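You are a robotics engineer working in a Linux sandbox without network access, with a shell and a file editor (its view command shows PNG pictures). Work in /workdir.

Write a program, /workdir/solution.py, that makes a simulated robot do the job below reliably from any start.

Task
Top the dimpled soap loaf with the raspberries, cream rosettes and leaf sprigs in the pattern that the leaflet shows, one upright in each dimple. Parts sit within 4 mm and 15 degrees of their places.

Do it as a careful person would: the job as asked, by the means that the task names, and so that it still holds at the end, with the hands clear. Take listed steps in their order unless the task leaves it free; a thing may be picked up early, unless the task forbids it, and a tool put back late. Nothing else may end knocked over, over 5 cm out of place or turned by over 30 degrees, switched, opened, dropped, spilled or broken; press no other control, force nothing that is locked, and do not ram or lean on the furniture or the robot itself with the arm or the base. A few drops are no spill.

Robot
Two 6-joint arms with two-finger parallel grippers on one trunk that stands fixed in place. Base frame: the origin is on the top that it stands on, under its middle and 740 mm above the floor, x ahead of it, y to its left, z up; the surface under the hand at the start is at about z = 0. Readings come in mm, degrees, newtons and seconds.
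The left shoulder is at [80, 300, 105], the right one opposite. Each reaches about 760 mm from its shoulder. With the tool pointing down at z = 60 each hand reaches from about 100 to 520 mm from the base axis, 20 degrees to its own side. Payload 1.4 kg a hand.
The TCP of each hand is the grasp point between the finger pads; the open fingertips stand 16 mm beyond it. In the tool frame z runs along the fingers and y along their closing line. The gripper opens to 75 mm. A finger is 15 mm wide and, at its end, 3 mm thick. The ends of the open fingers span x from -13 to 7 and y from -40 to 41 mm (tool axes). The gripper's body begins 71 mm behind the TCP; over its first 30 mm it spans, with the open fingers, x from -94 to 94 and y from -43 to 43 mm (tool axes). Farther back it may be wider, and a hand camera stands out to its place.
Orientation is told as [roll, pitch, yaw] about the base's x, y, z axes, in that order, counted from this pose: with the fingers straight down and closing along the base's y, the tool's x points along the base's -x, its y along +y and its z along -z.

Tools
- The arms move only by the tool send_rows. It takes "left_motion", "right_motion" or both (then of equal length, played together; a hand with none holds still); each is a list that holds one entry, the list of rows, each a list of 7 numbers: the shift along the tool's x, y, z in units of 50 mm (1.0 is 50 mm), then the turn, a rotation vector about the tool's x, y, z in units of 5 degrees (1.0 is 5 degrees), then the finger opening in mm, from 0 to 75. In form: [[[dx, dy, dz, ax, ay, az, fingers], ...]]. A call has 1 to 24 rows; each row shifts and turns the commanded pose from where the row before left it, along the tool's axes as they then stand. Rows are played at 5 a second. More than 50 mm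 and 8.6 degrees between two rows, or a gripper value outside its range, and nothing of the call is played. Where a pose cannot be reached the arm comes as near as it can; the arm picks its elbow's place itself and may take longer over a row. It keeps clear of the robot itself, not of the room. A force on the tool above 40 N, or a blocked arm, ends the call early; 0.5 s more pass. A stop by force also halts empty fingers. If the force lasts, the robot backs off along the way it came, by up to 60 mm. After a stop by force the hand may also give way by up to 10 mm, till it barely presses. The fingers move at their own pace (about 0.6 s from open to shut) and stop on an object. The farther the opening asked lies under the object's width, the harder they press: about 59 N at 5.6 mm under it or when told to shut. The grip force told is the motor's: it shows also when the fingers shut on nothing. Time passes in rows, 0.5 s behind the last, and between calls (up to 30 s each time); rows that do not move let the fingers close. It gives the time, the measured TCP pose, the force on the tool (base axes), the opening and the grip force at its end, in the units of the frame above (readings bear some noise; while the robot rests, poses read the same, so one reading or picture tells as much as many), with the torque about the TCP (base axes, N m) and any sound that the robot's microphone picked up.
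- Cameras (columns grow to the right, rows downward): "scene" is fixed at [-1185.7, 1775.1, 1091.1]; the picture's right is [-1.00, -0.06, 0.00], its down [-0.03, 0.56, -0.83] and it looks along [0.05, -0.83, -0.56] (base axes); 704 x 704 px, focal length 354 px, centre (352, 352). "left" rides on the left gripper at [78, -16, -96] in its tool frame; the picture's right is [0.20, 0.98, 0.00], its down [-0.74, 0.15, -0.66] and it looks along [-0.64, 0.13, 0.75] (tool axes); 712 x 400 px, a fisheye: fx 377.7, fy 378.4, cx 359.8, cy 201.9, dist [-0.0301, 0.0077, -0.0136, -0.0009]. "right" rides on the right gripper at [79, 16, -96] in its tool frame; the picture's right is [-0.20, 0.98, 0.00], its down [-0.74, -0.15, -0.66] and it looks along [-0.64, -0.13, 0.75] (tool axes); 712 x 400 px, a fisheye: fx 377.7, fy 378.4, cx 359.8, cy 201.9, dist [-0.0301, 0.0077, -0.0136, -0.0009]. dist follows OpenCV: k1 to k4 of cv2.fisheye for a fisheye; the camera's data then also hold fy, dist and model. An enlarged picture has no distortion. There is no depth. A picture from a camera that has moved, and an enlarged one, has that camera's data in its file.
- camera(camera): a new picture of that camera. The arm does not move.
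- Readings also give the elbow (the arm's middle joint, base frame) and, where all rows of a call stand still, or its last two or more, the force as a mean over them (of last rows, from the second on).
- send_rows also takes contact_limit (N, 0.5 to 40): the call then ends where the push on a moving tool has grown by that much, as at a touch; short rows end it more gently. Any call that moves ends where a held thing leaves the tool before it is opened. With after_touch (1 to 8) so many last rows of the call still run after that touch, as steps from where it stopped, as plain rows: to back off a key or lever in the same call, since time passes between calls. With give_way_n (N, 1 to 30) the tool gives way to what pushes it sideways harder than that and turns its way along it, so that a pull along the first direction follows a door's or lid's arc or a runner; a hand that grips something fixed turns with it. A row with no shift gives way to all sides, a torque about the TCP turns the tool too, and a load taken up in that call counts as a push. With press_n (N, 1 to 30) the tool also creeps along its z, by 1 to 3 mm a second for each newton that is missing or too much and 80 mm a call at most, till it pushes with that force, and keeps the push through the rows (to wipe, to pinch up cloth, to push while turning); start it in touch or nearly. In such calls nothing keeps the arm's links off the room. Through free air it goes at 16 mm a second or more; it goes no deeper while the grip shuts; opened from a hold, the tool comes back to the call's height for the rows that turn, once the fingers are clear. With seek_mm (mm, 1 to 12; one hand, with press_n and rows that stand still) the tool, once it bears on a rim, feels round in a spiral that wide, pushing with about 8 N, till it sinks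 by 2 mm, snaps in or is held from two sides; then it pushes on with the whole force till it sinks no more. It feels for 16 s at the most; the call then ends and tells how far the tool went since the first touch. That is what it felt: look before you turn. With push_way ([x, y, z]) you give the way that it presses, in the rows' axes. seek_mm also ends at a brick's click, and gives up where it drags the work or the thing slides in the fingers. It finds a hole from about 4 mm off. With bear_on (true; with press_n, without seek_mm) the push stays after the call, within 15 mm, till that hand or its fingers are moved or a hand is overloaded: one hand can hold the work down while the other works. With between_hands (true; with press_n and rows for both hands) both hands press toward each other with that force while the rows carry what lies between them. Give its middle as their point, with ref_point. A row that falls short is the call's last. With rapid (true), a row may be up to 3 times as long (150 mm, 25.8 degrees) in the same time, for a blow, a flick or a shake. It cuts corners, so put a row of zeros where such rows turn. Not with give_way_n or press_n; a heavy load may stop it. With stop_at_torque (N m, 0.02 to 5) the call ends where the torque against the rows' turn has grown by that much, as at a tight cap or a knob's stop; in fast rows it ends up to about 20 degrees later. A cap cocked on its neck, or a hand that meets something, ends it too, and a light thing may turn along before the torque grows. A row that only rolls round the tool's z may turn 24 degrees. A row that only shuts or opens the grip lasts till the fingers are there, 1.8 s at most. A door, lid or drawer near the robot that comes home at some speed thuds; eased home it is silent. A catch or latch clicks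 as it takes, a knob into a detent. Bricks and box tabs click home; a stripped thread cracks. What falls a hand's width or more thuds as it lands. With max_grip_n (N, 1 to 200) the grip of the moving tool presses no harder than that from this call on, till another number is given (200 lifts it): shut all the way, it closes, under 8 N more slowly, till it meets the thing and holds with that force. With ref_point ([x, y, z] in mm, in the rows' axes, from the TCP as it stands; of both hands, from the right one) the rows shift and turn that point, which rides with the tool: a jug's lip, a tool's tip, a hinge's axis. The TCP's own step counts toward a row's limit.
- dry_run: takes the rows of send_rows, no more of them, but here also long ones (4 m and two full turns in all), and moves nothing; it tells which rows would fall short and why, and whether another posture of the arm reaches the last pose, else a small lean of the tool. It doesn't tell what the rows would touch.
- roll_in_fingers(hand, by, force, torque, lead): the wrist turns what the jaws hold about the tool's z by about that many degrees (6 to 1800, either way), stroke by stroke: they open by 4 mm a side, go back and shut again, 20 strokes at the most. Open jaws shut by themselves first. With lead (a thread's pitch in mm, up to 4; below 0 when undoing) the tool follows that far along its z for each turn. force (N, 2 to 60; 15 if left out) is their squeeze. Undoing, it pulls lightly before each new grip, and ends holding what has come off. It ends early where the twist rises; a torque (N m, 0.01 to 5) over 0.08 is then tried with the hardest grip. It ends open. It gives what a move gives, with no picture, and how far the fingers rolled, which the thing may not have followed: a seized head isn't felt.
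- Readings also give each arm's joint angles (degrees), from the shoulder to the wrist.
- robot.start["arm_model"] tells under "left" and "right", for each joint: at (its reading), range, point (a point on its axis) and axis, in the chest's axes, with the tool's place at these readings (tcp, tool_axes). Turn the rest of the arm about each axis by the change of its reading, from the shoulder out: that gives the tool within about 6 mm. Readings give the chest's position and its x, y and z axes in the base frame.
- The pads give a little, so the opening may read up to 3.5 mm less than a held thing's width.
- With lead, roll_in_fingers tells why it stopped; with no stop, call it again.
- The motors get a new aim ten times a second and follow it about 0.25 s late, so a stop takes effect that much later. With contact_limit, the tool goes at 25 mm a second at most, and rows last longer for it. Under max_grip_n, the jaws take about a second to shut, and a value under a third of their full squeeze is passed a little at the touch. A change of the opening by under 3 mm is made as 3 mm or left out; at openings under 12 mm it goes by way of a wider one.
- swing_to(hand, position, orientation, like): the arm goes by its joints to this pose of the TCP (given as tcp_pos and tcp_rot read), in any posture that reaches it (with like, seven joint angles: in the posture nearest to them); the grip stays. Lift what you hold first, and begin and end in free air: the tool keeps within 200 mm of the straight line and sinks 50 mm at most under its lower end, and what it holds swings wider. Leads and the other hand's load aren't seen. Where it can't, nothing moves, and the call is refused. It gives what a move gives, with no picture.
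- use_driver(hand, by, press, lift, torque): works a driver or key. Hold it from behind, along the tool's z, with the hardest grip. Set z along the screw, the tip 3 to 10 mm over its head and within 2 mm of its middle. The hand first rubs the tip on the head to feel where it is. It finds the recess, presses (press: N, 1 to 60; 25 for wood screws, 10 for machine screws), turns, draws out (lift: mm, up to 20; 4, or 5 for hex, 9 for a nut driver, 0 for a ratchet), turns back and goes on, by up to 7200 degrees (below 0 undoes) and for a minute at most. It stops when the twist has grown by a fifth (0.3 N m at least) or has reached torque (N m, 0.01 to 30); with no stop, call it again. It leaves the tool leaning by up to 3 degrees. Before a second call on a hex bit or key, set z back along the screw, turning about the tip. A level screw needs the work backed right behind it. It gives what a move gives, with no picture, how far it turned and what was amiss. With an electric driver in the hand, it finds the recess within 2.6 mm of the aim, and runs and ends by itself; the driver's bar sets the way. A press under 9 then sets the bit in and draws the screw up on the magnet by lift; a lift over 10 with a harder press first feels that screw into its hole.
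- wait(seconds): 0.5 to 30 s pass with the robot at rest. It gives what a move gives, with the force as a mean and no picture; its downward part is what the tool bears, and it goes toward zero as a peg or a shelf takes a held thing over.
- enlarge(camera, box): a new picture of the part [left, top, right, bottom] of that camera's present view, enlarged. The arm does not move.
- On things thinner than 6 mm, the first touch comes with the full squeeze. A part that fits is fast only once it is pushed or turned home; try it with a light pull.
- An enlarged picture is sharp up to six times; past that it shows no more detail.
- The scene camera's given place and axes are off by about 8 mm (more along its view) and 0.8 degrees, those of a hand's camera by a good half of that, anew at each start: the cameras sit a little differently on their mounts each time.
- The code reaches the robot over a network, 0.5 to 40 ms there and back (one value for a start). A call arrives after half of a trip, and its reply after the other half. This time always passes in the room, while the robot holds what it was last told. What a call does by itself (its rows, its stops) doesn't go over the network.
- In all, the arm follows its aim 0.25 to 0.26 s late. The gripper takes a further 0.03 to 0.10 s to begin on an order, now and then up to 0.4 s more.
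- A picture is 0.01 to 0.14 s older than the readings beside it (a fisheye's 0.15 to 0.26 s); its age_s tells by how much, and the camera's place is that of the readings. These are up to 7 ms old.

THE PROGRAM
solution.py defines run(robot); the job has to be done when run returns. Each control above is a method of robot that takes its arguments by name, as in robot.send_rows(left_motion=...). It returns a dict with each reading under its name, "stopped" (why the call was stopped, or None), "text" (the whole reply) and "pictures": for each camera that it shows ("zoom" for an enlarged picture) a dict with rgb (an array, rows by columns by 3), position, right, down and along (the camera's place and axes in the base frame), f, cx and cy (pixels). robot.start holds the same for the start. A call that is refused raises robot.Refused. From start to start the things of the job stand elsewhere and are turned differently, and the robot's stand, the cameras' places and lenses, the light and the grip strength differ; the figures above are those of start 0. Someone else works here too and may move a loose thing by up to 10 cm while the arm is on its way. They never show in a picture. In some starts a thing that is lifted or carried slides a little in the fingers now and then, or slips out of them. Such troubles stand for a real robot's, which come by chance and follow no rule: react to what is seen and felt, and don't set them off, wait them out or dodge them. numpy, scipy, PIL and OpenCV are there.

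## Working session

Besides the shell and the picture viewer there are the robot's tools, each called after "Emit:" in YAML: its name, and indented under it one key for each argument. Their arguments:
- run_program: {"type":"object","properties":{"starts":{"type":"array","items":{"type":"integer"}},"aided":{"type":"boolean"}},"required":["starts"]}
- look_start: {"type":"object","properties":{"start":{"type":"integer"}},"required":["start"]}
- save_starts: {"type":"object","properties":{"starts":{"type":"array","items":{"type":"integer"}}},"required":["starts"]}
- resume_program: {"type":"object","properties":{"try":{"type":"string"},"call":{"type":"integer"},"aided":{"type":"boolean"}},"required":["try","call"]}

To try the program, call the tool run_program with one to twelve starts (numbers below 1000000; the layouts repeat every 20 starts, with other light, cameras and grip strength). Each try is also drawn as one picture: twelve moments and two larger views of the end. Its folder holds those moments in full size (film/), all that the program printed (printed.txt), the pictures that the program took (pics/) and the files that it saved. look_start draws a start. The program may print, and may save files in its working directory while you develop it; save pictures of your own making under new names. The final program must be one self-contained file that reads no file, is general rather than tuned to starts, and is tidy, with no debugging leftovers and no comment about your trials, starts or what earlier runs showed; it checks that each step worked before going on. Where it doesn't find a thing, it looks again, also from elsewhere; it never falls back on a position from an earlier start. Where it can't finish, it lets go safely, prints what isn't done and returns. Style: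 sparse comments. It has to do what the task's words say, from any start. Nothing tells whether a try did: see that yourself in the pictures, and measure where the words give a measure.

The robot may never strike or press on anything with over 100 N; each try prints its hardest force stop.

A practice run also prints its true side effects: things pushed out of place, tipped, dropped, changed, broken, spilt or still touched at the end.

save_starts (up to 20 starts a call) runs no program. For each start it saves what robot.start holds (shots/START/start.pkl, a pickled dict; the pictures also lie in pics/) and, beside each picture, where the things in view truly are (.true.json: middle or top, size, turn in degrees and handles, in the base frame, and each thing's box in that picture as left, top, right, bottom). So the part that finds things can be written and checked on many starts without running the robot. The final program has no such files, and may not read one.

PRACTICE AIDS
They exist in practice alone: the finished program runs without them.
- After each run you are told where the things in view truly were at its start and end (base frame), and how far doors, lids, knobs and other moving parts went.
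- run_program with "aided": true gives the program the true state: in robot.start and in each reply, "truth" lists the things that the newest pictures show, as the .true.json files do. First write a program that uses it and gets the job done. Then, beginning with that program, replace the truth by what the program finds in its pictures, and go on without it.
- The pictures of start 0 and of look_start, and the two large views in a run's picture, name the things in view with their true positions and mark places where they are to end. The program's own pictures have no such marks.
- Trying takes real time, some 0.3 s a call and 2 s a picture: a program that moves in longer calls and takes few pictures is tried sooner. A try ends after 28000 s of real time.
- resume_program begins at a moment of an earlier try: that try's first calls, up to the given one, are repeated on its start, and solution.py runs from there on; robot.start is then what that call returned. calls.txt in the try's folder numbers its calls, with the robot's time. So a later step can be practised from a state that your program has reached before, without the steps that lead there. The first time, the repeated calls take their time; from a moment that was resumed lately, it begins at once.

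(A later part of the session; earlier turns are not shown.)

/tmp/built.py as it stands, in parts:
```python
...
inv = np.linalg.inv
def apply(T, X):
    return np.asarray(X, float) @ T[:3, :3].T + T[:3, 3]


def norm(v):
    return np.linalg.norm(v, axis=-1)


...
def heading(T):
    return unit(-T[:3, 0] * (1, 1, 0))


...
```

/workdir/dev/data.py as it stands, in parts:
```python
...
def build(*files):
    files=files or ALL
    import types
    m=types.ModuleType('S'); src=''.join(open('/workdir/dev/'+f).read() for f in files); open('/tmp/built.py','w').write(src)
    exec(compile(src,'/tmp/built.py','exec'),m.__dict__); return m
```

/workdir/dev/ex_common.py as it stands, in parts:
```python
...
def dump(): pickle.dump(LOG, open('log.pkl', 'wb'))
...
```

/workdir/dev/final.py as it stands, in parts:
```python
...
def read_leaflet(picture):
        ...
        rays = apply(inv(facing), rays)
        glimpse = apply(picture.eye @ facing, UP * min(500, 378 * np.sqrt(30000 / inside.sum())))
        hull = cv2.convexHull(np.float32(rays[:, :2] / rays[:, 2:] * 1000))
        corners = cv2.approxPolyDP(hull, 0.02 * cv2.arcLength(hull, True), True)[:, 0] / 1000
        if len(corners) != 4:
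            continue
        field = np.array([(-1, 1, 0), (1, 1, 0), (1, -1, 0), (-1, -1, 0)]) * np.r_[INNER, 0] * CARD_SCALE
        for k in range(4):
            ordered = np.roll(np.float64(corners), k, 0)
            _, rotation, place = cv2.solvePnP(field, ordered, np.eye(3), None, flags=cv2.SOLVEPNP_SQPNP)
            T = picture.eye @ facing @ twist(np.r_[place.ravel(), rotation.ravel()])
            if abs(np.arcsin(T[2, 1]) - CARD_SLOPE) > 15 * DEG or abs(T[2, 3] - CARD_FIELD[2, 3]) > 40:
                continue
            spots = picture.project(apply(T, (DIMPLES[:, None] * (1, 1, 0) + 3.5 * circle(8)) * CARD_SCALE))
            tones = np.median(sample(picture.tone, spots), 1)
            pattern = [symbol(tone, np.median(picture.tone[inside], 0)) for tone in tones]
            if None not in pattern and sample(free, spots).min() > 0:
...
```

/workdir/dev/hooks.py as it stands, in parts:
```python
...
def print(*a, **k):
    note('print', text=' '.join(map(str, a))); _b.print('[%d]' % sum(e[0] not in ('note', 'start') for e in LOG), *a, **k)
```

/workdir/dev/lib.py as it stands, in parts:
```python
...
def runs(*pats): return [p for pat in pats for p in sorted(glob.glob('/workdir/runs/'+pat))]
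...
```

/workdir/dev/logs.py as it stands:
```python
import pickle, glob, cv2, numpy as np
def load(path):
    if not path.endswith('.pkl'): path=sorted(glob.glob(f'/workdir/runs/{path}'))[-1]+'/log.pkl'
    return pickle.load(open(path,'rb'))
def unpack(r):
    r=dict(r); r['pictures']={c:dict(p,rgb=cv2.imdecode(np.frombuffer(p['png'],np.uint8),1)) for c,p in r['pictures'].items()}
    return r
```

```bash
cd /workdir/dev; cat > n11.py <<'E'
"""check_grip's verdicts against the truth"""
from lib import *
import sys,pickle
S=build(); KIND={'rasp':0,'crea':1,'leaf':2}; MID=(10,11,13); out=[]
for path in runs(*sys.argv[1:]):
    L=load(path+'/log.pkl'); n=0; cur=None
    for t,kw,r in L:
        if t not in('note','start'): n+=1
        if t=='camera': truth=r.get('truth') or []
        if t!='note': continue
        if kw=='look' and r['held'] is not None and r['where'].startswith('look<place'):
            cur=dict(run=path[-12:],n=n,kind=r['held'][0],before=r['held'][1],truth=truth,fits=[],w=r['w'])
        if kw=='looked' and cur and 'hand' not in cur: cur['hand']=r['hand']
        if kw=='part' and cur and 'check_grip' in r['where']: cur['fits'].append((r['share'],r['n']))
        if kw=='lowered' and cur:
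            cur['after']=r['held']; cur['lean']=r['lean']; out.append(cur); cur=None
    del L
for c in out:
    k=c['kind']; a,b=(S.apply(c['hand']@c[w],MID[k]*S.UP) for w in('before','after'))
    P=[y for y in c.pop('truth') if y['size'][0]<40 and KIND.get(y['name'][:4])==k and S.norm(np.array(y['centre'])-a)<16]
    if not P: continue
    y=min(P,key=lambda y:S.norm(np.array(y['centre'])-a)); h=S.heading(c['hand']); A=np.array([h,np.cross(S.UP,h),S.UP])
    c['true']=A@(np.array(y['centre'])-a); c['est']=A@(b-a); c['tilt']=y['tilt']
pickle.dump(out,open('/tmp/grips.pkl','wb'))
for k in range(3):
    B=[c for c in out if c['kind']==k]; C=[c for c in B if 'true' in c]
    print('RWL'[k],len(B),len(C),np.median([c['true'] for c in C],0) if C else '')
    for c in B:
        if S.norm((c['before']-c['after'])[:3,3])>0.1 or 'true' in c and S.norm(c['true'])>3.5: print('  ',c['run'],c['n'],'true',c.get('true'),'est',c.get('est',S.inv(c['after'])[:3,3]-S.inv(c['before'])[:3,3]),'tilt',c.get('tilt'),'w',c['w'],[(round(s,2),n) if s else None for s,n in c['fits']])
E
python n11.py '034*' '032*' '023*' 2>&1 | sed 's/np.float64//g'
```

```text
R 302 293 [-0.6  1.3 -0.5]
   034_start132 88 true [  3.5  10.1   0.9] est [ 0.0  0.0  0.0] tilt 10 w 19.5 [((0.84), 38), ((0.24), 41), ((0.2), 45), ((0.41), 39), ((0.36), 39)]
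   034_start132 117 true [ 4.5 10.4 -0.1] est [ 0.0  0.0  0.0] tilt 10 w 18.8 [((0.54), 37), ((0.4), 43), ((0.18), 51), ((0.66), 35), ((0.39), 36)]
   034_start132 140 true [ 4.2 10.6 -0.3] est [ 0.0  0.0  0.0] tilt 10 w 20.2 [((0.95), 41), ((0.45), 44), ((0.22), 51), ((0.41), 41), ((0.24), 41)]
   034_start132 176 true [-3.7  9.9  3.8] est [ 0.0  0.0  0.0] tilt 10 w 19.5 [((0.85), 39), ((0.34), 44), ((0.16), 51), ((0.71), 38), ((0.4), 40)]
   034_start132 197 true [-11.2   3.4   0.1] est [ 0.0  0.0  0.0] tilt 9 w 19.0 [((0.97), 37), ((0.55), 38), ((0.45), 44), ((0.5), 38), ((0.38), 37)]
   034_start132 220 true [-6.0  9.0 -0.6] est [ 0.0  0.0  0.0] tilt 10 w 18.8 [((0.97), 36), ((0.31), 35), ((0.18), 38), ((0.5), 36), ((0.32), 34)]
   034_start132 231 true [-4.9  7.9  0.2] est [ 0.0  0.0  0.0] tilt 10 w 18.8 [((0.97), 36), ((0.31), 35), ((0.29), 38), ((0.61), 36), ((0.38), 34)]
   034_start132 256 true [-11.7   6.0  -0.9] est [ 0.0  0.0  0.0] tilt 9 w 19.8 [((1.0), 39), ((0.45), 40), ((0.34), 44), ((0.55), 40), ((0.3), 40)]
   034_start132 277 true [-11.7   2.8  -0.6] est [ 0.0  0.0  0.0] tilt 9 w 18.8 [((0.97), 36), ((0.56), 36), ((0.32), 40), ((0.39), 38), ((0.41), 34)]
   034_start134 89 true [ 4.0  6.0 -0.6] est [ 0.0  0.0  0.0] tilt 11 w 19.7 [((1.0), 42), ((0.57), 46), ((0.29), 51), ((0.68), 41), ((0.39), 41)]
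   034_start134 113 true [ 7.8  0.5  0.1] est [ 0.0  0.0  0.0] tilt 10 w 19.7 [((0.95), 40), ((0.55), 44), ((0.31), 48), ((0.2), 41), ((0.22), 41)]
   034_start134 134 true [ 6.0  3.0  0.7] est [ 0.0  0.0  0.0] tilt 9 w 19.9 [((0.95), 41), ((0.52), 42), ((0.35), 49), ((0.26), 39), ((0.35), 40)]
   034_start134 157 true [ 5.5  7.0 -1.6] est [ 0.0  0.0  0.0] tilt 10 w 19.0 [((0.89), 38), ((0.57), 40), ((0.24), 46), ((0.45), 38), ((0.37), 38)]
   034_start134 179 true [ 6.1  7.0 -0.3] est [ 0.0  0.0  0.0] tilt 10 w 20.2 [((0.95), 42), ((0.56), 43), ((0.43), 44), ((0.42), 40), ((0.38), 40)]
   034_start134 202 true [ 7.6  4.0  1.8] est [ 0.0  0.0  0.0] tilt 15 w 18.7 [((0.82), 40), ((0.78), 40), ((0.4), 43), ((0.57), 37), ((0.47), 34)]
   034_start134 224 true [ 9.2  1.4 -0.7] est [ 0.0  0.0  0.0] tilt 11 w 19.9 [((0.98), 41), ((0.46), 39), ((0.33), 42), ((0.32), 41), ((0.29), 38)]
   034_start134 249 true [ 8.4  6.4 -0.5] est [ 0.0  0.0  0.0] tilt 11 w 19.9 [((0.93), 42), ((0.73), 45), ((0.42), 45), ((0.39), 41), ((0.31), 39)]
   034_start135 269 true [ 2.9  1.5 -3.0] est [ 0.0  0.0  0.0] tilt 10 w 19.9 [((0.89), 38), ((0.67), 43), ((0.35), 48), ((0.38), 37), ((0.18), 38)]
   034_start136 104 true [ 1.7 -9.7  0.6] est [ 0.0  0.0  0.0] tilt 10 w 18.8 [((0.9), 40), ((0.5), 46), ((0.3), 50), ((0.46), 39), ((0.22), 36)]
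   034_start136 130 true [-6.9  0.8 -0.4] est [ 0.0  0.0  0.0] tilt 10 w 20.2 [((1.0), 42), ((0.64), 44), ((0.67), 48), ((0.33), 42), ((0.17), 41)]
   034_start136 154 true [-1.1 -7.7 -0.5] est [ 0.0  0.0  0.0] tilt 10 w 18.8 [((1.0), 37), ((0.26), 43), ((0.24), 46), ((0.49), 37), ((0.32), 37)]
   034_start136 177 true [ 3.0 -6.4 -0.6] est [ 0.0  0.0  0.0] tilt 9 w 20.2 [((0.93), 43), ((0.73), 45), ((0.43), 53), ((0.32), 41), ((0.22), 41)]
   034_start136 203 true [-1.7 -3.5 -0.9] est [ 0.0  0.0  0.0] tilt 11 w 18.8 [((0.89), 37), ((0.72), 39), ((0.59), 39), ((0.22), 36), ((0.28), 36)]
   034_start136 226 true [ 3.5 -4.1 -0.0] est [ 0.0  0.0  0.0] tilt 10 w 19.8 [((0.95), 41), ((0.7), 43), ((0.25), 48), ((0.28), 40), ((0.15), 40)]
   034_start136 246 true [-1.2 -5.6 -1.6] est [ 0.0  0.0  0.0] tilt 11 w 18.8 [((1.0), 35), ((0.61), 36), ((0.2), 40), ((0.42), 36), ((0.29), 35)]
   034_start136 270 true [ 4.0 -1.0 -1.4] est [ 0.0  0.0  0.0] tilt 10 w 19.3 [((0.97), 37), ((0.48), 40), ((0.16), 43), ((0.18), 38), ((0.31), 36)]
   034_start137 109 true [-5.2  1.3  0.6] est [ 0.0  0.0  0.0] tilt 7 w 18.7 [((0.97), 32), ((0.28), 36), ((0.34), 41), ((0.48), 31), ((0.36), 33)]
   034_start137 156 true [-3.5  2.7 -1.3] est [ 0.0  0.0  0.0] tilt 10 w 19.9 [((0.95), 37), ((0.5), 40), ((0.21), 47), ((0.58), 36), ((0.34), 38)]
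   034_start137 179 true [-5.1  0.6 -0.3] est [ 0.0  0.0  0.0] tilt 7 w 18.8 [((0.82), 33), ((0.57), 35), ((0.38), 39), ((0.31), 32), ((0.42), 33)]
   034_start137 201 true [-5.5 -2.1 -0.2] est [ 0.0  0.0  0.0] tilt 10 w 20.3 [((0.97), 39), ((0.52), 42), ((0.48), 48), ((0.18), 39), ((0.29), 38)]
   034_start137 225 true [-4.6  1.0  0.1] est [ 0.0  0.0  0.0] tilt 10 w 19.0 [((0.97), 34), ((0.47), 38), ((0.24), 45), ((0.32), 34), ((0.29), 34)]
   034_start137 246 true [-6.2  0.4 -0.8] est [ 0.0  0.0  0.0] tilt 9 w 20.0 [((0.94), 36), ((0.46), 41), ((0.33), 48), ((0.57), 37), ((0.29), 38)]
   034_start137 267 true [-6.8 -1.9  0.2] est [ 0.0  0.0  0.0] tilt 12 w 18.7 [((0.94), 31), ((0.43), 35), ((0.07), 43), ((0.3), 33), ((0.39), 31)]
   034_start138 110 true [ 2.1 10.5 -0.9] est [ 0.0  0.0  0.0] tilt 10 w 18.9 [((0.83), 35), ((0.73), 37), ((0.41), 41), ((0.44), 34), ((0.52), 33)]
   034_start138 117 true [ 1.5 10.5 -0.7] est [ 0.0  0.0  0.0] tilt 10 w 18.9 [((0.86), 35), ((0.73), 37), ((0.37), 41), ((0.53), 34), ((0.36), 33)]
   034_start138 163 true [ 9.1 -2.6 -0.4] est [ 0.0  0.0  0.0] tilt 10 w 18.7 [((0.97), 37), ((0.62), 39), ((0.81), 42), ((0.3), 33), ((0.25), 32)]
   034_start138 185 true [ 8.1  3.9  1.0] est [ 0.0  0.0  0.0] tilt 10 w 20.1 [((0.95), 39), ((0.54), 41), ((0.22), 45), ((0.15), 39), ((0.24), 37)]
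   034_start138 211 true [ 4.0  7.9 -0.7] est [ 0.0  0.0  0.0] tilt 10 w 20.1 [((0.77), 43), ((0.78), 45), ((0.45), 53), ((0.35), 40), ((0.35), 37)]
   034_start138 236 true [ 7.6  0.8 -0.1] est [ 0.0  0.0  0.0] tilt 10 w 19.4 [((0.89), 37), ((0.46), 41), ((0.47), 45), ((0.24), 37), ((0.31), 35)]
   034_start138 258 true [ 3.5  7.3 -1.5] est [ 0.0  0.0  0.0] tilt 10 w 18.7 [((0.91), 34), ((0.41), 39), ((0.59), 41), ((0.39), 33), ((0.27), 33)]
   034_start138 281 true [ 8.0 -2.0  0.6] est [ 0.0  0.0  0.0] tilt 10 w 19.7 [((1.0), 37), ((0.47), 38), ((0.56), 41), ((0.24), 33), ((0.32), 34)]
   034_start138 302 true [ 1.5  6.6 -0.7] est [ 0.0  0.0  0.0] tilt 10 w 20.1 [((0.97), 37), ((0.62), 42), ((0.3), 44), ((0.45), 38), ((0.19), 36)]
   034_start139 141 true [ 5.0  1.4 -1.0] est [ 0.0  0.0  0.0] tilt 10 w 19.0 [((1.0), 40), ((0.26), 34), ((0.38), 40), ((0.38), 39), ((0.26), 39)]
   034_start139 147 true [ 4.4  1.3 -1.1] est [ 0.0  0.0  0.0] tilt 11 w 19.0 [((0.98), 40), ((0.15), 34), ((0.38), 40), ((0.56), 39), ((0.39), 38)]
   034_start139 173 true [-3.5  3.3  1.3] est [ 0.0  0.0  0.0] tilt 10 w 18.8 [((0.81), 31), ((0.46), 35), ((0.44), 39), ((0.19), 32), ((0.39), 33)]
   034_start139 195 true [ 4.9 -1.2  1.0] est [ 0.0  0.0  0.0] tilt 10 w 18.6 [((0.87), 31), ((0.72), 36), ((0.24), 41), ((0.44), 32), ((0.33), 33)]
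   034_start139 217 true [ 4.3  1.5 -0.4] est [ 0.0  0.0  0.0] tilt 10 w 20.3 [((0.92), 37), ((0.7), 37), ((0.47), 43), ((0.43), 37), ((0.35), 37)]
   034_start139 240 true [ 5.5  2.6 -1.7] est [ 0.0  0.0  0.0] tilt 8 w 19.0 [((0.94), 34), ((0.64), 39), ((0.36), 45), ((0.3), 33), ((0.29), 34)]
   034_start139 263 true [ 3.9 -2.2  1.4] est [ 0.0  0.0  0.0] tilt 10 w 18.6 [((0.91), 34), ((0.57), 37), ((0.33), 42), ((0.28), 40), ((0.32), 37)]
   034_start139 285 true [ 5.6 -2.5  0.1] est [ 0.0  0.0  0.0] tilt 10 w 19.9 [((0.93), 41), ((0.58), 36), ((0.32), 41), ((0.4), 40), ((0.36), 39)]
   034_start139 306 true [ 6.3  2.7 -1.3] est [ 0.0  0.0  0.0] tilt 10 w 18.8 [((0.97), 33), ((0.58), 36), ((0.22), 40), ((0.26), 38), ((0.39), 38)]
   034_start140 90 true [ 1.5  6.5  0.4] est [ 0.0  0.0  0.0] tilt 10 w 20.5 [((0.86), 42), ((0.49), 47), ((0.35), 51), ((0.41), 41), ((0.43), 42)]
   034_start140 111 true [-5.5 -1.0 -0.8] est [ 0.0  0.0  0.0] tilt 9 w 18.9 [((0.94), 34), ((0.38), 39), ((0.28), 47), ((0.44), 34), ((0.44), 32)]
   034_start140 134 true [-3.9  5.2 -1.0] est [ 0.0  0.0  0.0] tilt 9 w 19.8 [((1.0), 35), ((0.32), 40), ((0.15), 46), ((0.41), 34), ((0.33), 36)]
   034_start140 159 true [-4.8  1.3 -0.4] est [ 0.0  0.0  0.0] tilt 9 w 18.6 [((0.97), 38), ((0.43), 44), ((0.4), 50), ((0.43), 35), ((0.31), 35)]
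   034_start140 183 true [-0.6 -5.1 -0.3] est [ 0.0  0.0  0.0] tilt 9 w 19.8 [((1.0), 36), ((0.56), 39), ((0.41), 44), ((0.42), 36), ((0.19), 37)]
   034_start140 206 true [-4.5 -0.9 -1.0] est [ 0.0  0.0  0.0] tilt 9 w 19.2 [((0.94), 33), ((0.68), 38), ((0.33), 43), ((0.24), 33), ((0.26), 35)]
   034_start140 229 true [-5.7  2.3 -0.9] est [ 0.0  0.0  0.0] tilt 10 w 19.5 [((0.97), 35), ((0.39), 41), ((0.29), 48), ((0.54), 37), ((0.31), 36)]
   034_start140 251 true [-5.9 -3.0 -1.2] est [ 0.0  0.0  0.0] tilt 9 w 20.5 [((0.98), 40), ((0.51), 45), ((0.36), 47), ((0.36), 39), ((0.3), 40)]
   034_start144 98 true [-8.6  0.9 -1.7] est [ 0.0  0.0  0.0] tilt 10 w 18.7 [((0.97), 35), ((0.44), 41), ((0.32), 44), ((0.61), 33), ((0.3), 33)]
   034_start144 121 true [-12.7   2.1   0.4] est [ 0.0  0.0  0.0] tilt 9 w 18.7 [((0.94), 36), ((0.54), 39), ((0.14), 44), ((0.34), 35), ((0.11), 35)]
   034_start144 144 true [-10.3   4.1  -0.7] est [ 0.0  0.0  0.0] tilt 9 w 19.4 [((0.83), 36), ((0.46), 37), ((0.21), 42), ((0.43), 35), ((0.53), 34)]
   034_start144 168 true [-12.8  -1.7  -0.5] est [ 0.0  0.0  0.0] tilt 10 w 20.2 [((0.73), 41), ((0.57), 44), ((0.54), 48), ((0.48), 40), ((0.56), 39)]
   034_start144 236 true [-14.8   2.3  -1.7] est [ 0.0  0.0  0.0] tilt 10 w 18.7 [((0.75), 36), ((0.68), 41), ((0.24), 46), ((0.49), 35), ((0.67), 36)]
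   034_start144 243 true [-14.8   1.1  -0.5] est [ 0.0  0.0  0.0] tilt 11 w 18.7 [((0.83), 36), ((0.71), 41), ((0.24), 45), ((0.34), 35), ((0.28), 36)]
   034_start146 100 true [ 5.6 -6.3 -0.4] est [ 0.0  0.0  0.0] tilt 10 w 18.9 [((0.95), 41), ((0.95), 41), ((0.78), 41), ((0.34), 35), ((0.26), 35)]
   034_start146 123 true [ 8.0 -6.6  0.2] est [ 0.0  0.0  0.0] tilt 10 w 20.4 [((0.97), 36), ((0.71), 38), ((0.68), 38), ((0.35), 34), ((0.29), 34)]
   034_start146 147 true [ 8.4  3.7  0.5] est [ 0.0  0.0  0.0] tilt 10 w 19.2 [((0.97), 36), ((0.61), 41), ((0.35), 46), ((0.28), 36), ((0.37), 35)]
   034_start146 172 true [ 8.1  8.4 -1.3] est [ 0.0  0.0  0.0] tilt 10 w 19.2 [((0.78), 37), ((0.59), 41), ((0.29), 48), ((0.46), 37), ((0.74), 35)]
   034_start146 195 true [ 10.2   9.6   0.4] est [ 0.0  0.0  0.0] tilt 11 w 18.9 [((0.97), 36), ((0.51), 41), ((0.22), 45), ((0.41), 34), ((0.36), 33)]
   034_start146 215 true [11.6  6.9 -0.2] est [ 0.1  0.0 -2.9] tilt 10 w 20.0 [((0.64), 36), ((0.78), 40), ((0.33), 45), ((0.41), 37), ((0.44), 36)]
   034_start146 239 true [14.2  1.1 -1.1] est [ 0.0  0.0  0.0] tilt 10 w 20.0 [((0.95), 38), ((0.52), 42), ((0.43), 47), ((0.22), 36), ((0.23), 35)]
   034_start150 94 true [ 1.6  5.1  0.2] est [ 0.0  0.0  0.0] tilt 10 w 19.1 [((0.87), 31), ((0.26), 35), ((0.31), 42), ((0.7), 33), ((0.47), 34)]
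   034_start150 139 true [ 1.8  4.5 -1.2] est [ 0.0  0.0  0.0] tilt 9 w 20.1 [((0.92), 38), ((0.57), 44), ((0.25), 52), ((0.54), 37), ((0.39), 38)]
   034_start150 162 true [ 1.2  3.6 -1.0] est [ 0.0  0.0  0.0] tilt 9 w 19.8 [((0.97), 34), ((0.38), 40), ((0.32), 44), ((0.42), 36), ((0.27), 37)]
   034_start150 204 true [ 2.8  2.0 -1.5] est [ 0.0  0.0  0.0] tilt 11 w 19.1 [((0.81), 32), ((0.4), 35), ((0.29), 41), ((0.47), 32), ((0.39), 31)]
   034_start150 246 true [ 3.2  1.9 -1.0] est [ 0.0  0.0  0.0] tilt 10 w 20.1 [((0.75), 36), ((0.6), 40), ((0.26), 46), ((0.67), 36), ((0.11), 35)]
   034_start151 107 true [-4.1  1.1  0.1] est [ 0.0  0.0  0.0] tilt 10 w 19.8 [((1.0), 35), ((0.2), 40), ((0.32), 47), ((0.51), 37), ((0.3), 37)]
   034_start151 134 true [-2.7 -2.4 -0.4] est [ 0.0  0.0  0.0] tilt 10 w 20.3 [((0.97), 37), ((0.35), 40), ((0.21), 47), ((0.47), 38), ((0.31), 39)]
   034_start151 179 true [-3.4  3.9 -0.6] est [ 0.0  0.0  0.0] tilt 10 w 20.0 [((1.0), 36), ((0.48), 40), ((0.33), 45), ((0.57), 37), ((0.42), 38)]
   034_start151 227 true [-3.5  0.1 -0.3] est [ 0.0  0.0  0.0] tilt 10 w 20.0 [((0.95), 38), ((0.77), 43), ((0.19), 48), ((0.34), 38), ((0.16), 38)]
   034_start151 249 true [-4.2 -2.1 -1.3] est [ 0.0  0.0  0.0] tilt 13 w 18.7 [((1.0), 32), ((0.78), 36), ((0.34), 41), ((0.29), 31), ((0.29), 31)]
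   034_start151 270 true [ 0.5 -3.6 -0.6] est [ 0.0  0.0  0.0] tilt 10 w 19.2 [((0.84), 32), ((0.53), 34), ((0.23), 39), ((0.36), 33), ((0.61), 33)]
   032_start120 89 true [ 3.3  7.0 -1.7] est [ 0.0  0.0  0.0] tilt 11 w 20.0 [((0.97), 39), ((0.46), 46), ((0.43), 51), ((0.29), 38), ((0.5), 38)]
   032_start120 110 true [-4.6 -4.6 -1.5] est [ 0.0  0.0  0.0] tilt 9 w 19.6 [((1.0), 42), ((0.15), 48), ((0.2), 54), ((0.73), 41), ((0.39), 41)]
   032_start120 134 true [-6.8  4.7 -0.1] est [ 0.0  0.0  0.0] tilt 10 w 19.6 [((0.98), 41), ((0.5), 40), ((0.2), 44), ((0.44), 41), ((0.32), 40)]
   032_start120 160 true [-7.4  0.4 -0.1] est [ 0.0  0.0  0.0] tilt 9 w 18.6 [((0.83), 36), ((0.5), 42), ((0.42), 45), ((0.5), 36), ((0.31), 36)]
   032_start120 184 true [-0.6 -7.7 -0.8] est [ 0.0  0.0  0.0] tilt 9 w 19.8 [((0.9), 41), ((0.4), 43), ((0.33), 46), ((0.2), 41), ((0.51), 41)]
   032_start120 207 true [-5.7 -1.3 -1.2] est [ 0.0  0.0  0.0] tilt 9 w 19.6 [((0.9), 41), ((0.21), 42), ((0.27), 45), ((0.61), 41), ((0.26), 39)]
   032_start120 229 true [-6.9  1.0 -0.6] est [ 0.0  0.0  0.0] tilt 10 w 18.8 [((0.95), 37), ((0.42), 40), ((0.39), 44), ((0.54), 35), ((0.25), 36)]
   032_start120 251 true [-6.7 -4.6 -1.2] est [ 0.0  0.0  0.0] tilt 9 w 20.4 [((1.0), 43), ((0.58), 45), ((0.31), 48), ((0.47), 43), ((0.21), 42)]
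   032_start122 116 true [ 3.8 12.9 -0.6] est [ 0.0  0.0  0.0] tilt 10 w 18.9 [((0.73), 37), ((0.49), 39), ((0.45), 44), ((0.67), 36), ((0.22), 36)]
   032_start122 139 true [11.5  0.5 -0.4] est [ 0.0  0.0  0.0] tilt 11 w 18.9 [((0.86), 36), ((0.64), 36), ((0.48), 40), ((0.37), 35), ((0.29), 34)]
   032_start122 161 true [ 6.5  7.5  0.6] est [ 0.0  0.0  0.0] tilt 10 w 19.7 [((0.85), 39), ((0.56), 43), ((0.29), 48), ((0.54), 39), ((0.15), 39)]
   032_start122 183 true [ 6.1  9.1 -0.8] est [ 0.0  0.0  0.0] tilt 9 w 18.9 [((0.64), 36), ((0.42), 43), ((0.31), 48), ((0.44), 36), ((0.36), 36)]
   032_start122 223 true [ 5.5  8.4 -0.4] est [ 0.0  0.0  0.0] tilt 10 w 18.9 [((0.83), 36), ((0.54), 37), ((0.37), 41), ((0.22), 36), ((0.23), 35)]
   032_start122 246 true [ 9.0  6.5 -2.2] est [ 0.0  0.0  0.0] tilt 10 w 18.9 [((0.86), 36), ((0.27), 41), ((0.2), 46), ((0.33), 33), ((0.42), 33)]
   032_start122 270 true [ 8.6  4.6 -0.4] est [ 0.0  0.0  0.0] tilt 10 w 18.9 [((0.94), 35), ((0.54), 39), ((0.23), 44), ((0.26), 34), ((0.33), 33)]
   032_start122 292 true [ 7.9  4.5  0.2] est [ 0.0  0.0  0.0] tilt 10 w 20.2 [((0.97), 38), ((0.55), 40), ((0.34), 44), ((0.3), 37), ((0.31), 35)]
   032_start123 90 true [-3.1  2.2 -0.8] est [ 0.0  0.0  0.0] tilt 10 w 19.9 [((0.97), 35), ((0.48), 40), ((0.24), 46), ((0.67), 43), ((0.33), 43)]
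   032_start123 111 true [-1.9  3.4 -0.3] est [ 0.0  0.0  0.0] tilt 10 w 18.9 [((0.9), 31), ((0.56), 34), ((0.38), 39), ((0.23), 31), ((0.41), 32)]
< truncated lines 103-403 >
..., 45), ((0.46), 61), ((0.78), 41), ((0.29), 42)]
   023_start116 302 true [-3.4 -4.7 -1.9] est [ 0.0  0.0  0.0] tilt 10 w 20.2 [((0.95), 41), ((0.48), 54), ((0.35), 57), ((0.67), 42), ((0.62), 47)]
   023_start116 324 true [-2.6 -2.8 -1.6] est [ 0.0  0.0  0.0] tilt 9 w 20.7 [((0.75), 40), ((0.44), 43), ((0.47), 49), ((0.72), 40), ((0.5), 40)]
   023_start116 349 true [-3.5 -0.6 -0.0] est [ 0.0  0.0  0.0] tilt 10 w 19.3 [((0.74), 43), ((0.38), 47), ((0.47), 51), ((0.66), 38), ((0.43), 37)]
   023_start116 374 true [-3.6 -3.1 -0.3] est [ 0.0  0.0  0.0] tilt 10 w 19.8 [((0.82), 40), ((0.38), 42), ((0.34), 47), ((0.77), 39), ((0.38), 37)]
   023_start116 398 true [-6.2 -4.5 -0.0] est [ 0.0  0.0  0.0] tilt 10 w 20.3 [((0.79), 38), ((0.41), 41), ((0.55), 58), ((0.55), 40), ((0.67), 42)]
   023_start116 423 true [-7.1 -0.9  0.1] est [ 0.0  0.0  0.0] tilt 9 w 20.2 [((0.92), 38), ((0.52), 42), ((0.33), 48), ((0.56), 39), ((0.39), 41)]
   023_start117 304 true [ 0.4  7.0 -1.7] est [ 0.0  0.0  0.0] tilt 10 w 20.4 [((0.88), 42), None, ((0.42), 57), ((0.63), 43), ((0.33), 46)]
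   023_start117 331 true [ 3.0  5.8 -1.9] est [ 0.0  0.0  0.0] tilt 9 w 19.6 [((0.77), 39), ((0.46), 41), ((0.43), 47), ((0.57), 37), ((0.24), 37)]
   023_start117 340 true [ 2.6  6.4 -1.1] est [ 0.0  0.0  0.0] tilt 9 w 19.6 [((0.79), 39), ((0.45), 42), ((0.45), 47), ((0.62), 37), ((0.39), 38)]
   023_start117 370 true [-1.9  4.5  0.4] est [ 0.0  0.0  0.0] tilt 11 w 20.4 [((0.93), 42), ((0.61), 46), ((0.5), 62), ((0.57), 42), ((0.21), 43)]
   023_start117 393 true [ 2.6  4.8 -0.9] est [ 0.0  0.0  0.0] tilt 10 w 20.2 [((0.87), 39), ((0.4), 42), ((0.43), 46), ((0.68), 40), ((0.34), 41)]
   023_start117 418 true [ 4.1  2.5 -0.5] est [ 0.0  0.0  0.0] tilt 10 w 20.0 [((0.98), 40), ((0.74), 42), ((0.36), 47), ((0.32), 40), ((0.17), 42)]
   023_start117 442 true [ 2.9  3.3 -0.1] est [ 0.0  0.0  0.0] tilt 10 w 19.6 [((0.72), 39), ((0.55), 42), ((0.45), 47), ((0.36), 36), ((0.37), 38)]
   023_start118 282 true [ 3.4 -5.6  1.4] est [ 0.0  0.0  0.0] tilt 10 w 19.5 [((0.87), 39), ((0.41), 41), ((0.21), 47), ((0.67), 39), ((0.2), 41)]
   023_start118 307 true [ 3.7 -7.8  0.4] est [ 0.0  0.0  0.0] tilt 10 w 20.3 [((0.86), 42), ((0.5), 46), ((0.31), 54), ((0.32), 44), ((0.46), 46)]
   023_start118 337 true [ 7.8 -5.6  0.4] est [ 0.0  0.0  0.0] tilt 10 w 20.2 [((0.98), 40), ((0.52), 44), ((0.44), 52), ((0.51), 41), ((0.4), 43)]
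   023_start118 359 true [ 7.9 -6.4 -0.3] est [ 0.0  0.0  0.0] tilt 10 w 20.6 [((0.91), 43), ((0.58), 45), ((0.46), 52), ((0.5), 44), ((0.11), 46)]
   023_start118 382 true [ 8.2 -9.3 -0.9] est [ 0.0  0.0  0.0] tilt 10 w 20.3 [((0.88), 41), ((0.43), 44), ((0.24), 50), ((0.64), 42), ((0.55), 44)]
   023_start118 405 true [ 9.7 -6.9  1.6] est [ 0.0  0.0  0.0] tilt 11 w 19.5 [((0.88), 42), ((0.82), 44), ((0.29), 49), ((0.36), 42), ((0.19), 42)]
   023_start119 311 true [ 2.7 -5.6 -0.8] est [ 0.0  0.0  0.0] tilt 10 w 19.7 [((0.8), 44), None, ((0.46), 52), ((0.62), 40), ((0.38), 39)]
   023_start119 333 true [ 0.2 -5.9 -0.4] est [ 0.0  0.0  0.0] tilt 10 w 20.5 [((0.85), 40), ((0.49), 43), ((0.43), 46), ((0.68), 40), ((0.22), 41)]
   023_start119 357 true [ 3.8 -4.9  0.5] est [ 0.0  0.0  0.0] tilt 11 w 20.3 [((0.92), 39), ((0.6), 40), ((0.44), 45), ((0.33), 39), ((0.4), 42)]
   023_start119 378 true [ 3.6 -5.0 -1.1] est [ 0.0  0.0  0.0] tilt 10 w 20.4 [((0.87), 39), ((0.43), 42), ((0.35), 46), ((0.4), 40), ((0.27), 41)]
   023_start119 402 true [ 4.7 -3.3 -0.6] est [ 0.0  0.0  0.0] tilt 9 w 19.4 [((0.86), 42), ((0.41), 46), ((0.38), 50), ((0.58), 38), ((0.43), 37)]
   023_start119 427 true [ 2.7 -5.3  0.1] est [ 0.0  0.0  0.0] tilt 10 w 20.5 [((0.88), 41), ((0.51), 43), ((0.35), 48), ((0.38), 40), ((0.29), 42)]
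   023_start125 276 true [-7.8 10.8 -1.7] est [ 0.0  0.0  0.0] tilt 10 w 20.0 [((0.75), 40), ((0.58), 43), ((0.36), 47), ((0.34), 38), ((0.03), 39)]
   023_start125 297 true [-4.9 11.3 -0.3] est [ 0.0  0.0  0.0] tilt 10 w 19.6 [((0.86), 36), ((0.29), 41), ((0.26), 46), ((0.69), 35), ((0.49), 39)]
   023_start125 322 true [-8.5  8.1  0.1] est [ 0.0  0.0  0.0] tilt 10 w 20.0 [((0.95), 40), ((0.48), 44), ((0.37), 52), ((0.51), 39), ((0.3), 40)]
   023_start125 343 true [-5.5 11.8 -2.3] est [ 0.0  0.0  0.0] tilt 10 w 20.0 [((0.74), 39), ((0.39), 41), ((0.29), 45), ((0.44), 39), ((0.15), 41)]
   023_start125 367 true [-10.2   4.3  -1.2] est [ 0.0  0.0  0.0] tilt 10 w 19.2 [((0.79), 38), ((0.6), 43), ((0.46), 46), ((0.33), 36), ((0.16), 37)]
   023_start125 392 true [-6.9  8.4 -0.4] est [ 0.0  0.0  0.0] tilt 10 w 20.0 [((1.0), 42), ((0.66), 50), ((0.46), 59), ((0.6), 42), ((0.31), 45)]
   023_start133 301 true [ 0.6  7.4 -1.4] est [ 0.0  0.0  0.0] tilt 10 w 19.9 [((0.74), 38), ((0.37), 41), ((0.34), 44), ((0.43), 37), ((0.32), 37)]
   023_start133 324 true [ 2.1  6.8 -0.3] est [ 0.0  0.0  0.0] tilt 10 w 20.3 [((0.74), 38), ((0.57), 40), ((0.33), 46), ((0.55), 38), ((0.54), 39)]
   023_start133 346 true [ 1.8  7.5 -0.5] est [ 0.0  0.0  0.0] tilt 9 w 20.3 [((0.82), 38), ((0.52), 42), ((0.38), 45), ((0.34), 38), ((0.05), 38)]
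   023_start133 371 true [ 1.7  6.0 -0.5] est [ 0.0  0.0  0.0] tilt 10 w 19.9 [((0.97), 39), ((0.55), 42), ((0.51), 53), ((0.38), 37), ((0.26), 38)]
   023_start133 393 true [ 3.0  7.1  0.2] est [ 0.0  0.0  0.0] tilt 10 w 19.9 [((0.79), 38), ((0.65), 40), ((0.49), 45), ((0.42), 36), ((0.41), 37)]
   023_start133 416 true [ 4.0  6.4 -0.1] est [ 0.0  0.0  0.0] tilt 10 w 20.3 [((0.77), 39), ((0.57), 42), ((0.47), 45), ((0.26), 38), ((0.08), 38)]
   023_start145 327 true [-6.0 10.6 -0.9] est [ 0.0  0.0  0.0] tilt 10 w 20.7 [((0.58), 43), ((0.56), 45), ((0.33), 51), ((0.3), 43), ((0.09), 45)]
   023_start145 360 true [-5.8 11.4 -0.9] est [ 0.0  0.0  0.0] tilt 9 w 19.0 [((0.67), 39), ((0.44), 45), ((0.45), 51), ((0.54), 37), ((0.58), 38)]
   023_start145 384 true [-7.9  9.1 -0.0] est [ 0.0  0.0  0.0] tilt 11 w 20.6 [((0.86), 42), ((0.52), 46), ((0.33), 52), ((0.56), 43), ((0.32), 44)]
   023_start145 406 true [-5.9 12.0 -1.5] est [ 0.0  0.0  0.0] tilt 10 w 19.9 [((0.79), 38), ((0.19), 42), ((0.24), 46), ((0.54), 39), ((0.1), 41)]
   023_start145 434 true [-11.8   5.2  -1.6] est [ 0.0  0.0  0.0] tilt 10 w 20.1 [((0.84), 44), ((0.74), 47), ((0.53), 55), ((0.34), 41), ((0.14), 42)]
   023_start145 460 true [-6.8  8.0 -0.8] est [ 0.0  0.0  0.0] tilt 10 w 18.7 [((0.98), 44), ((0.42), 50), ((0.52), 60), ((0.61), 41), ((0.4), 40)]
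   023_start165 282 true [-6.8 11.1 -1.9] est [ 0.0  0.0  0.0] tilt 10 w 20.2 [((0.81), 37), ((0.57), 40), ((0.16), 43), ((0.3), 37), ((0.03), 38)]
   023_start165 303 true [-5.1 11.5 -0.5] est [ 0.0  0.0  0.0] tilt 10 w 19.8 [((0.78), 37), ((0.44), 41), ((0.35), 48), ((0.57), 37), ((0.51), 39)]
   023_start165 325 true [-6.3 10.4 -0.7] est [ 0.0  0.0  0.0] tilt 10 w 20.5 [((0.85), 40), ((0.44), 43), ((0.36), 55), ((0.45), 40), ((0.42), 43)]
   023_start165 346 true [-5.5 10.9 -2.2] est [ 0.0  0.0  0.0] tilt 11 w 19.5 [((0.86), 36), ((0.31), 39), ((0.36), 44), ((0.43), 35), ((0.24), 45)]
   023_start165 369 true [-9.3  4.4 -2.1] est [ 0.0  0.0  0.0] tilt 10 w 19.0 [((0.85), 40), ((0.62), 45), ((0.47), 51), ((0.34), 35), ((0.09), 34)]
   023_start165 389 true [-5.6  9.4 -0.3] est [ 0.0  0.0  0.0] tilt 9 w 20.0 [((0.9), 40), ((0.36), 44), ((0.31), 49), ((0.45), 40), ((0.31), 49)]
L 183 51 [ 1.1  1.7 -0.7]
   034_start132 436 true [-0.7 11.2 -0.6] est [ 0.0  0.0  0.0] tilt 10 w 19.5 [((0.94), 35), ((0.35), 37), ((0.27), 41), ((0.39), 36), ((0.35), 37)]
   034_start134 428 true [ 5.3 -8.3 -0.9] est [ 0.0  0.0  0.0] tilt 9 w 19.7 [((0.98), 40), ((0.42), 45), ((0.33), 51), ((0.34), 41), ((0.51), 41)]
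   034_start134 451 true [ 3.7 -9.0 -1.0] est [ 0.0  0.0  0.0] tilt 9 w 18.7 [((0.78), 37), ((0.33), 39), ((0.2), 44), ((0.42), 36), ((0.27), 37)]
   034_start135 521 true None est [-0.1 -0.0  2.7] tilt None w 18.7 [((0.54), 35), ((0.87), 38), ((0.43), 44), ((0.27), 33), ((0.13), 31)]
   034_start136 493 true [-3.8 -1.9 -1.3] est [ 0.0  0.0  0.0] tilt 10 w 19.6 [((0.83), 36), ((0.39), 38), ((0.28), 43), ((0.34), 35), ((0.4), 35)]
   034_start137 429 true [-2.4  4.4 -0.2] est [ 0.0  0.0  0.0] tilt 10 w 20.3 [((0.83), 42), ((0.44), 45), ((0.45), 49), ((0.41), 44), ((0.55), 42)]
   034_start137 451 true [-1.5  4.7  0.3] est [ 3.0 -0.0 -0.0] tilt 10 w 18.9 [None, ((0.41), 41), ((0.36), 45), ((0.49), 35), ((0.22), 36)]
   034_start138 568 true [ 6.3 -8.7 -0.3] est [ 0.0  0.0  0.0] tilt 10 w 19.0 [((0.89), 37), ((0.43), 37), ((0.24), 41), ((0.53), 36), ((0.53), 36)]
   034_start139 467 true [ 4.2 -5.3 -0.2] est [ 0.0  0.0  0.0] tilt 10 w 19.9 [((0.88), 40), ((0.44), 41), ((0.36), 47), ((0.41), 39), ((0.38), 39)]
   034_start139 514 true [ 1.9 -6.2 -1.5] est [ 0.0  0.0  0.0] tilt 9 w 19.8 [((0.82), 38), ((0.44), 43), ((0.31), 48), ((0.42), 38), ((0.64), 39)]
   034_start140 412 true [ 0.5  5.3 -0.6] est [ 0.0  0.0  0.0] tilt 10 w 20.1 [((0.88), 40), ((0.43), 42), ((0.4), 47), ((0.44), 39), ((0.52), 40)]
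   034_start144 430 true [12.0  9.8 -0.6] est [ 0.0  0.0  0.0] tilt 9 w 20.0 [((0.84), 38), ((0.36), 42), ((0.41), 49), ((0.4), 40), ((0.24), 41)]
   034_start144 505 true [ 2.0 13.4 -1.2] est [ 0.0  0.0  0.0] tilt 9 w 19.8 [((0.9), 40), ((0.46), 46), ((0.37), 52), ((0.28), 39), ((0.49), 39)]
   034_start146 500 true [-7.6 -7.9 -1.3] est [ 0.0  0.0  0.0] tilt 9 w 19.2 [((0.92), 38), ((0.48), 40), ((0.27), 45), ((0.24), 38), ((0.27), 37)]
   034_start150 454 true [ 4.5 -1.2 -1.1] est [ 0.0  0.0  0.0] tilt 10 w 19.8 [((0.92), 39), ((0.45), 44), ((0.32), 47), ((0.28), 39), ((0.31), 39)]
   034_start151 468 true [ 1.5  3.9  0.1] est [ 0.0  0.0  0.0] tilt 10 w 19.8 [((0.95), 39), ((0.32), 41), ((0.24), 45), ((0.51), 39), ((0.63), 41)]
   034_start151 490 true None est [-1.2 -0.1  6.0] tilt None w 19.0 [((0.43), 35), ((0.26), 38), ((0.93), 43), ((0.22), 36), ((0.19), 37)]
   032_start120 406 true [ 0.6  6.8 -0.4] est [ 0.0  0.0  0.0] tilt 10 w 19.8 [((0.9), 41), ((0.46), 46), ((0.31), 51), ((0.39), 38), ((0.47), 38)]
   032_start122 495 true [ 8.4 -8.1 -1.7] est [ 0.0  0.0  0.0] tilt 9 w 19.9 [((0.88), 40), ((0.45), 44), ((0.32), 50), ((0.4), 40), ((0.39), 41)]
   032_start123 412 true [ 3.5  2.7 -1.4] est [ 0.0  0.0  0.0] tilt 10 w 18.9 [((0.85), 34), ((0.29), 38), ((0.27), 44), ((0.56), 34), ((0.31), 35)]
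   032_start123 465 true [ 3.5  1.7 -0.7] est [ 0.0  0.0  0.0] tilt 10 w 18.9 [((0.92), 38), ((0.47), 43), ((0.35), 48), ((0.33), 36), ((0.49), 35)]
   032_start124 493 true [ 1.5 12.5 -0.7] est [ 0.0  0.0  0.0] tilt 10 w 20.2 [((0.9), 40), ((0.45), 44), ((0.35), 48), ((0.4), 40), ((0.44), 41)]
   032_start126 448 true [-5.6 -8.6 -1.7] est [ 0.0  0.0  0.0] tilt 9 w 19.4 [((0.92), 36), ((0.42), 40), ((0.29), 45), ((0.31), 36), ((0.19), 36)]
   032_start127 427 true [-3.5  0.6 -0.5] est [ 0.0  0.0  0.0] tilt 9 w 20.2 [((1.0), 38), ((0.36), 42), ((0.34), 50), ((0.3), 37), ((0.24), 38)]
   032_start127 454 true [-1.9 -3.7 -0.9] est [ 0.0 -0.2 -2.9] tilt 10 w 19.3 [((0.4), 35), ((0.9), 39), ((0.36), 45), ((0.35), 34), ((0.15), 34)]
   032_start127 479 true [-0.1 -4.6 -1.1] est [ 0.0  0.0  0.0] tilt 10 w 19.1 [((0.88), 34), ((0.35), 37), ((0.26), 42), ((0.39), 33), ((0.39), 33)]
   032_start128 435 true [10.3  2.9 -0.5] est [ 0.0  0.0  0.0] tilt 10 w 19.7 [((0.9), 41), ((0.5), 46), ((0.4), 52), ((0.44), 39), ((0.18), 39)]
   032_start128 490 true None est [ 0.8  0.2  2.8] tilt None w 18.9 [((0.79), 39), ((0.87), 39), ((0.43), 42), ((0.46), 37), ((0.53), 38)]
   032_start129 407 true [-8.1  6.5  0.5] est [ 0.0  0.0  0.0] tilt 10 w 20.4 [((0.74), 43), ((0.26), 46), ((0.4), 53), ((0.51), 45), ((0.23), 44)]
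   032_start129 430 true [-4.0  9.8  0.4] est [ 0.0  0.0  0.0] tilt 10 w 20.0 [((0.93), 41), ((0.31), 42), ((0.31), 48), ((0.38), 42), ((0.31), 42)]
   032_start129 457 true [-2.6  9.7 -0.2] est [ 0.0  0.0  0.0] tilt 9 w 19.2 [((0.95), 38), ((0.28), 40), ((0.26), 46), ((0.47), 38), ((0.47), 38)]
   032_start130 452 true [ 5.5 -2.2 -1.2] est [ 0.0  0.0  0.0] tilt 10 w 19.7 [((0.92), 39), None, ((0.44), 50), ((0.34), 38), ((0.21), 38)]
   032_start131 470 true [ 1.1  4.0  1.1] est [ 0.0  0.0  0.0] tilt 8 w 19.0 [((1.0), 35), ((0.32), 37), ((0.24), 42), ((0.47), 36), ((0.54), 35)]
   032_start153 472 true [ 4.2  6.9  0.2] est [ 0.0  0.0  0.0] tilt 10 w 19.7 [((0.97), 39), ((0.45), 42), ((0.41), 49), ((0.42), 40), ((0.62), 40)]
   023_start112 423 true [-2.5  8.7 -0.9] est [ 0.0  0.0  0.0] tilt 10 w 19.8 [((0.92), 38), ((0.42), 43), ((0.33), 49), ((0.41), 37), ((0.27), 37)]
   023_start113 453 true None est [-0.4 -0.2  2.9] tilt None w 18.9 [((0.31), 35), ((0.92), 37), ((0.48), 42), ((0.41), 34), ((0.15), 34)]
   023_start113 475 true [ 3.5  5.8  0.1] est [ 0.0  0.0  0.0] tilt 9 w 19.5 [((0.92), 39), ((0.48), 42), ((0.36), 47), ((0.5), 38), ((0.61), 38)]
   023_start114 494 true [ 4.0 -8.2 -1.3] est [ 0.0  0.0  0.0] tilt 10 w 18.9 [((0.92), 37), ((0.37), 43), ((0.31), 49), ((0.29), 34), ((0.43), 35)]
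   023_start115 444 true [ 3.8 -2.1 -0.7] est [ 0.0  0.0  0.0] tilt 10 w 20.0 [((0.92), 39), ((0.44), 43), ((0.36), 47), ((0.28), 40), ((0.45), 40)]
   023_start116 445 true [-1.1 -3.9  0.5] est [ 0.0  0.0  0.0] tilt 10 w 18.9 [((1.0), 35), ((0.3), 40), ((0.34), 47), ((0.49), 35), ((0.38), 34)]
   023_start116 492 true [-4.3 -0.2 -0.8] est [ 0.0  0.0  0.0] tilt 10 w 19.4 [((0.95), 37), ((0.41), 39), ((0.36), 44), ((0.45), 38), ((0.54), 37)]
   023_start117 470 true [-1.2  4.9  0.1] est [ 0.0  0.0  0.0] tilt 10 w 20.4 [((0.88), 43), ((0.46), 46), ((0.51), 51), ((0.4), 43), ((0.4), 43)]
   023_start117 494 true [ 2.8  5.7 -0.0] est [ 0.0  0.0  0.0] tilt 9 w 19.4 [((0.95), 38), ((0.41), 41), ((0.38), 48), ((0.32), 38), ((0.32), 38)]
   023_start118 451 true [ 7.3 -6.9 -0.7] est [ 0.0  0.0  0.0] tilt 10 w 19.5 [((0.89), 37), ((0.39), 41), ((0.29), 45), ((0.32), 38), ((0.38), 39)]
   023_start118 474 true [  4.4 -10.5  -0.3] est [ 0.0  0.0  0.0] tilt 10 w 18.9 [((0.76), 37), ((0.36), 42), ((0.32), 47), ((0.38), 37), ((0.43), 37)]
   023_start119 492 true [ 2.7 -6.5 -1.2] est [ 0.0  0.0 -3.0] tilt 10 w 19.4 [None, ((0.37), 41), ((0.18), 45), ((0.3), 37), ((0.37), 38)]
   023_start125 413 true [-10.4   6.6  -1.8] est [ 0.0  0.0  0.0] tilt 10 w 19.2 [((1.0), 39), ((0.37), 43), ((0.38), 47), ((0.41), 37), ((0.32), 37)]
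   023_start133 462 true [ 2.9  6.8  0.9] est [ 0.0  0.0  0.0] tilt 12 w 18.7 [((0.83), 35), ((0.42), 40), ((0.28), 43), ((0.21), 33), ((0.24), 34)]
   023_start133 527 true None est [-1.2 -0.2  6.0] tilt None w 18.7 [((0.29), 34), ((0.36), 36), ((0.88), 40), ((0.12), 33), ((0.22), 32)]
   023_start145 487 true [-7.3  9.6 -1.3] est [ 0.0  0.0  0.0] tilt 11 w 19.6 [((0.92), 36), ((0.46), 41), ((0.41), 46), ((0.21), 38), ((0.18), 38)]
   023_start165 414 true [-7.1 10.0 -1.9] est [ 0.0  0.0  0.0] tilt 11 w 19.0 [((0.83), 36), ((0.31), 39), ((0.3), 46), ((0.32), 34), ((0.06), 36)]
   023_start165 460 true [-11.7   1.6  -0.9] est [ 0.0  0.0  0.0] tilt 10 w 19.5 [((0.95), 37), ((0.4), 43), ((0.32), 47), ((0.34), 38), ((0.58), 38)]
```

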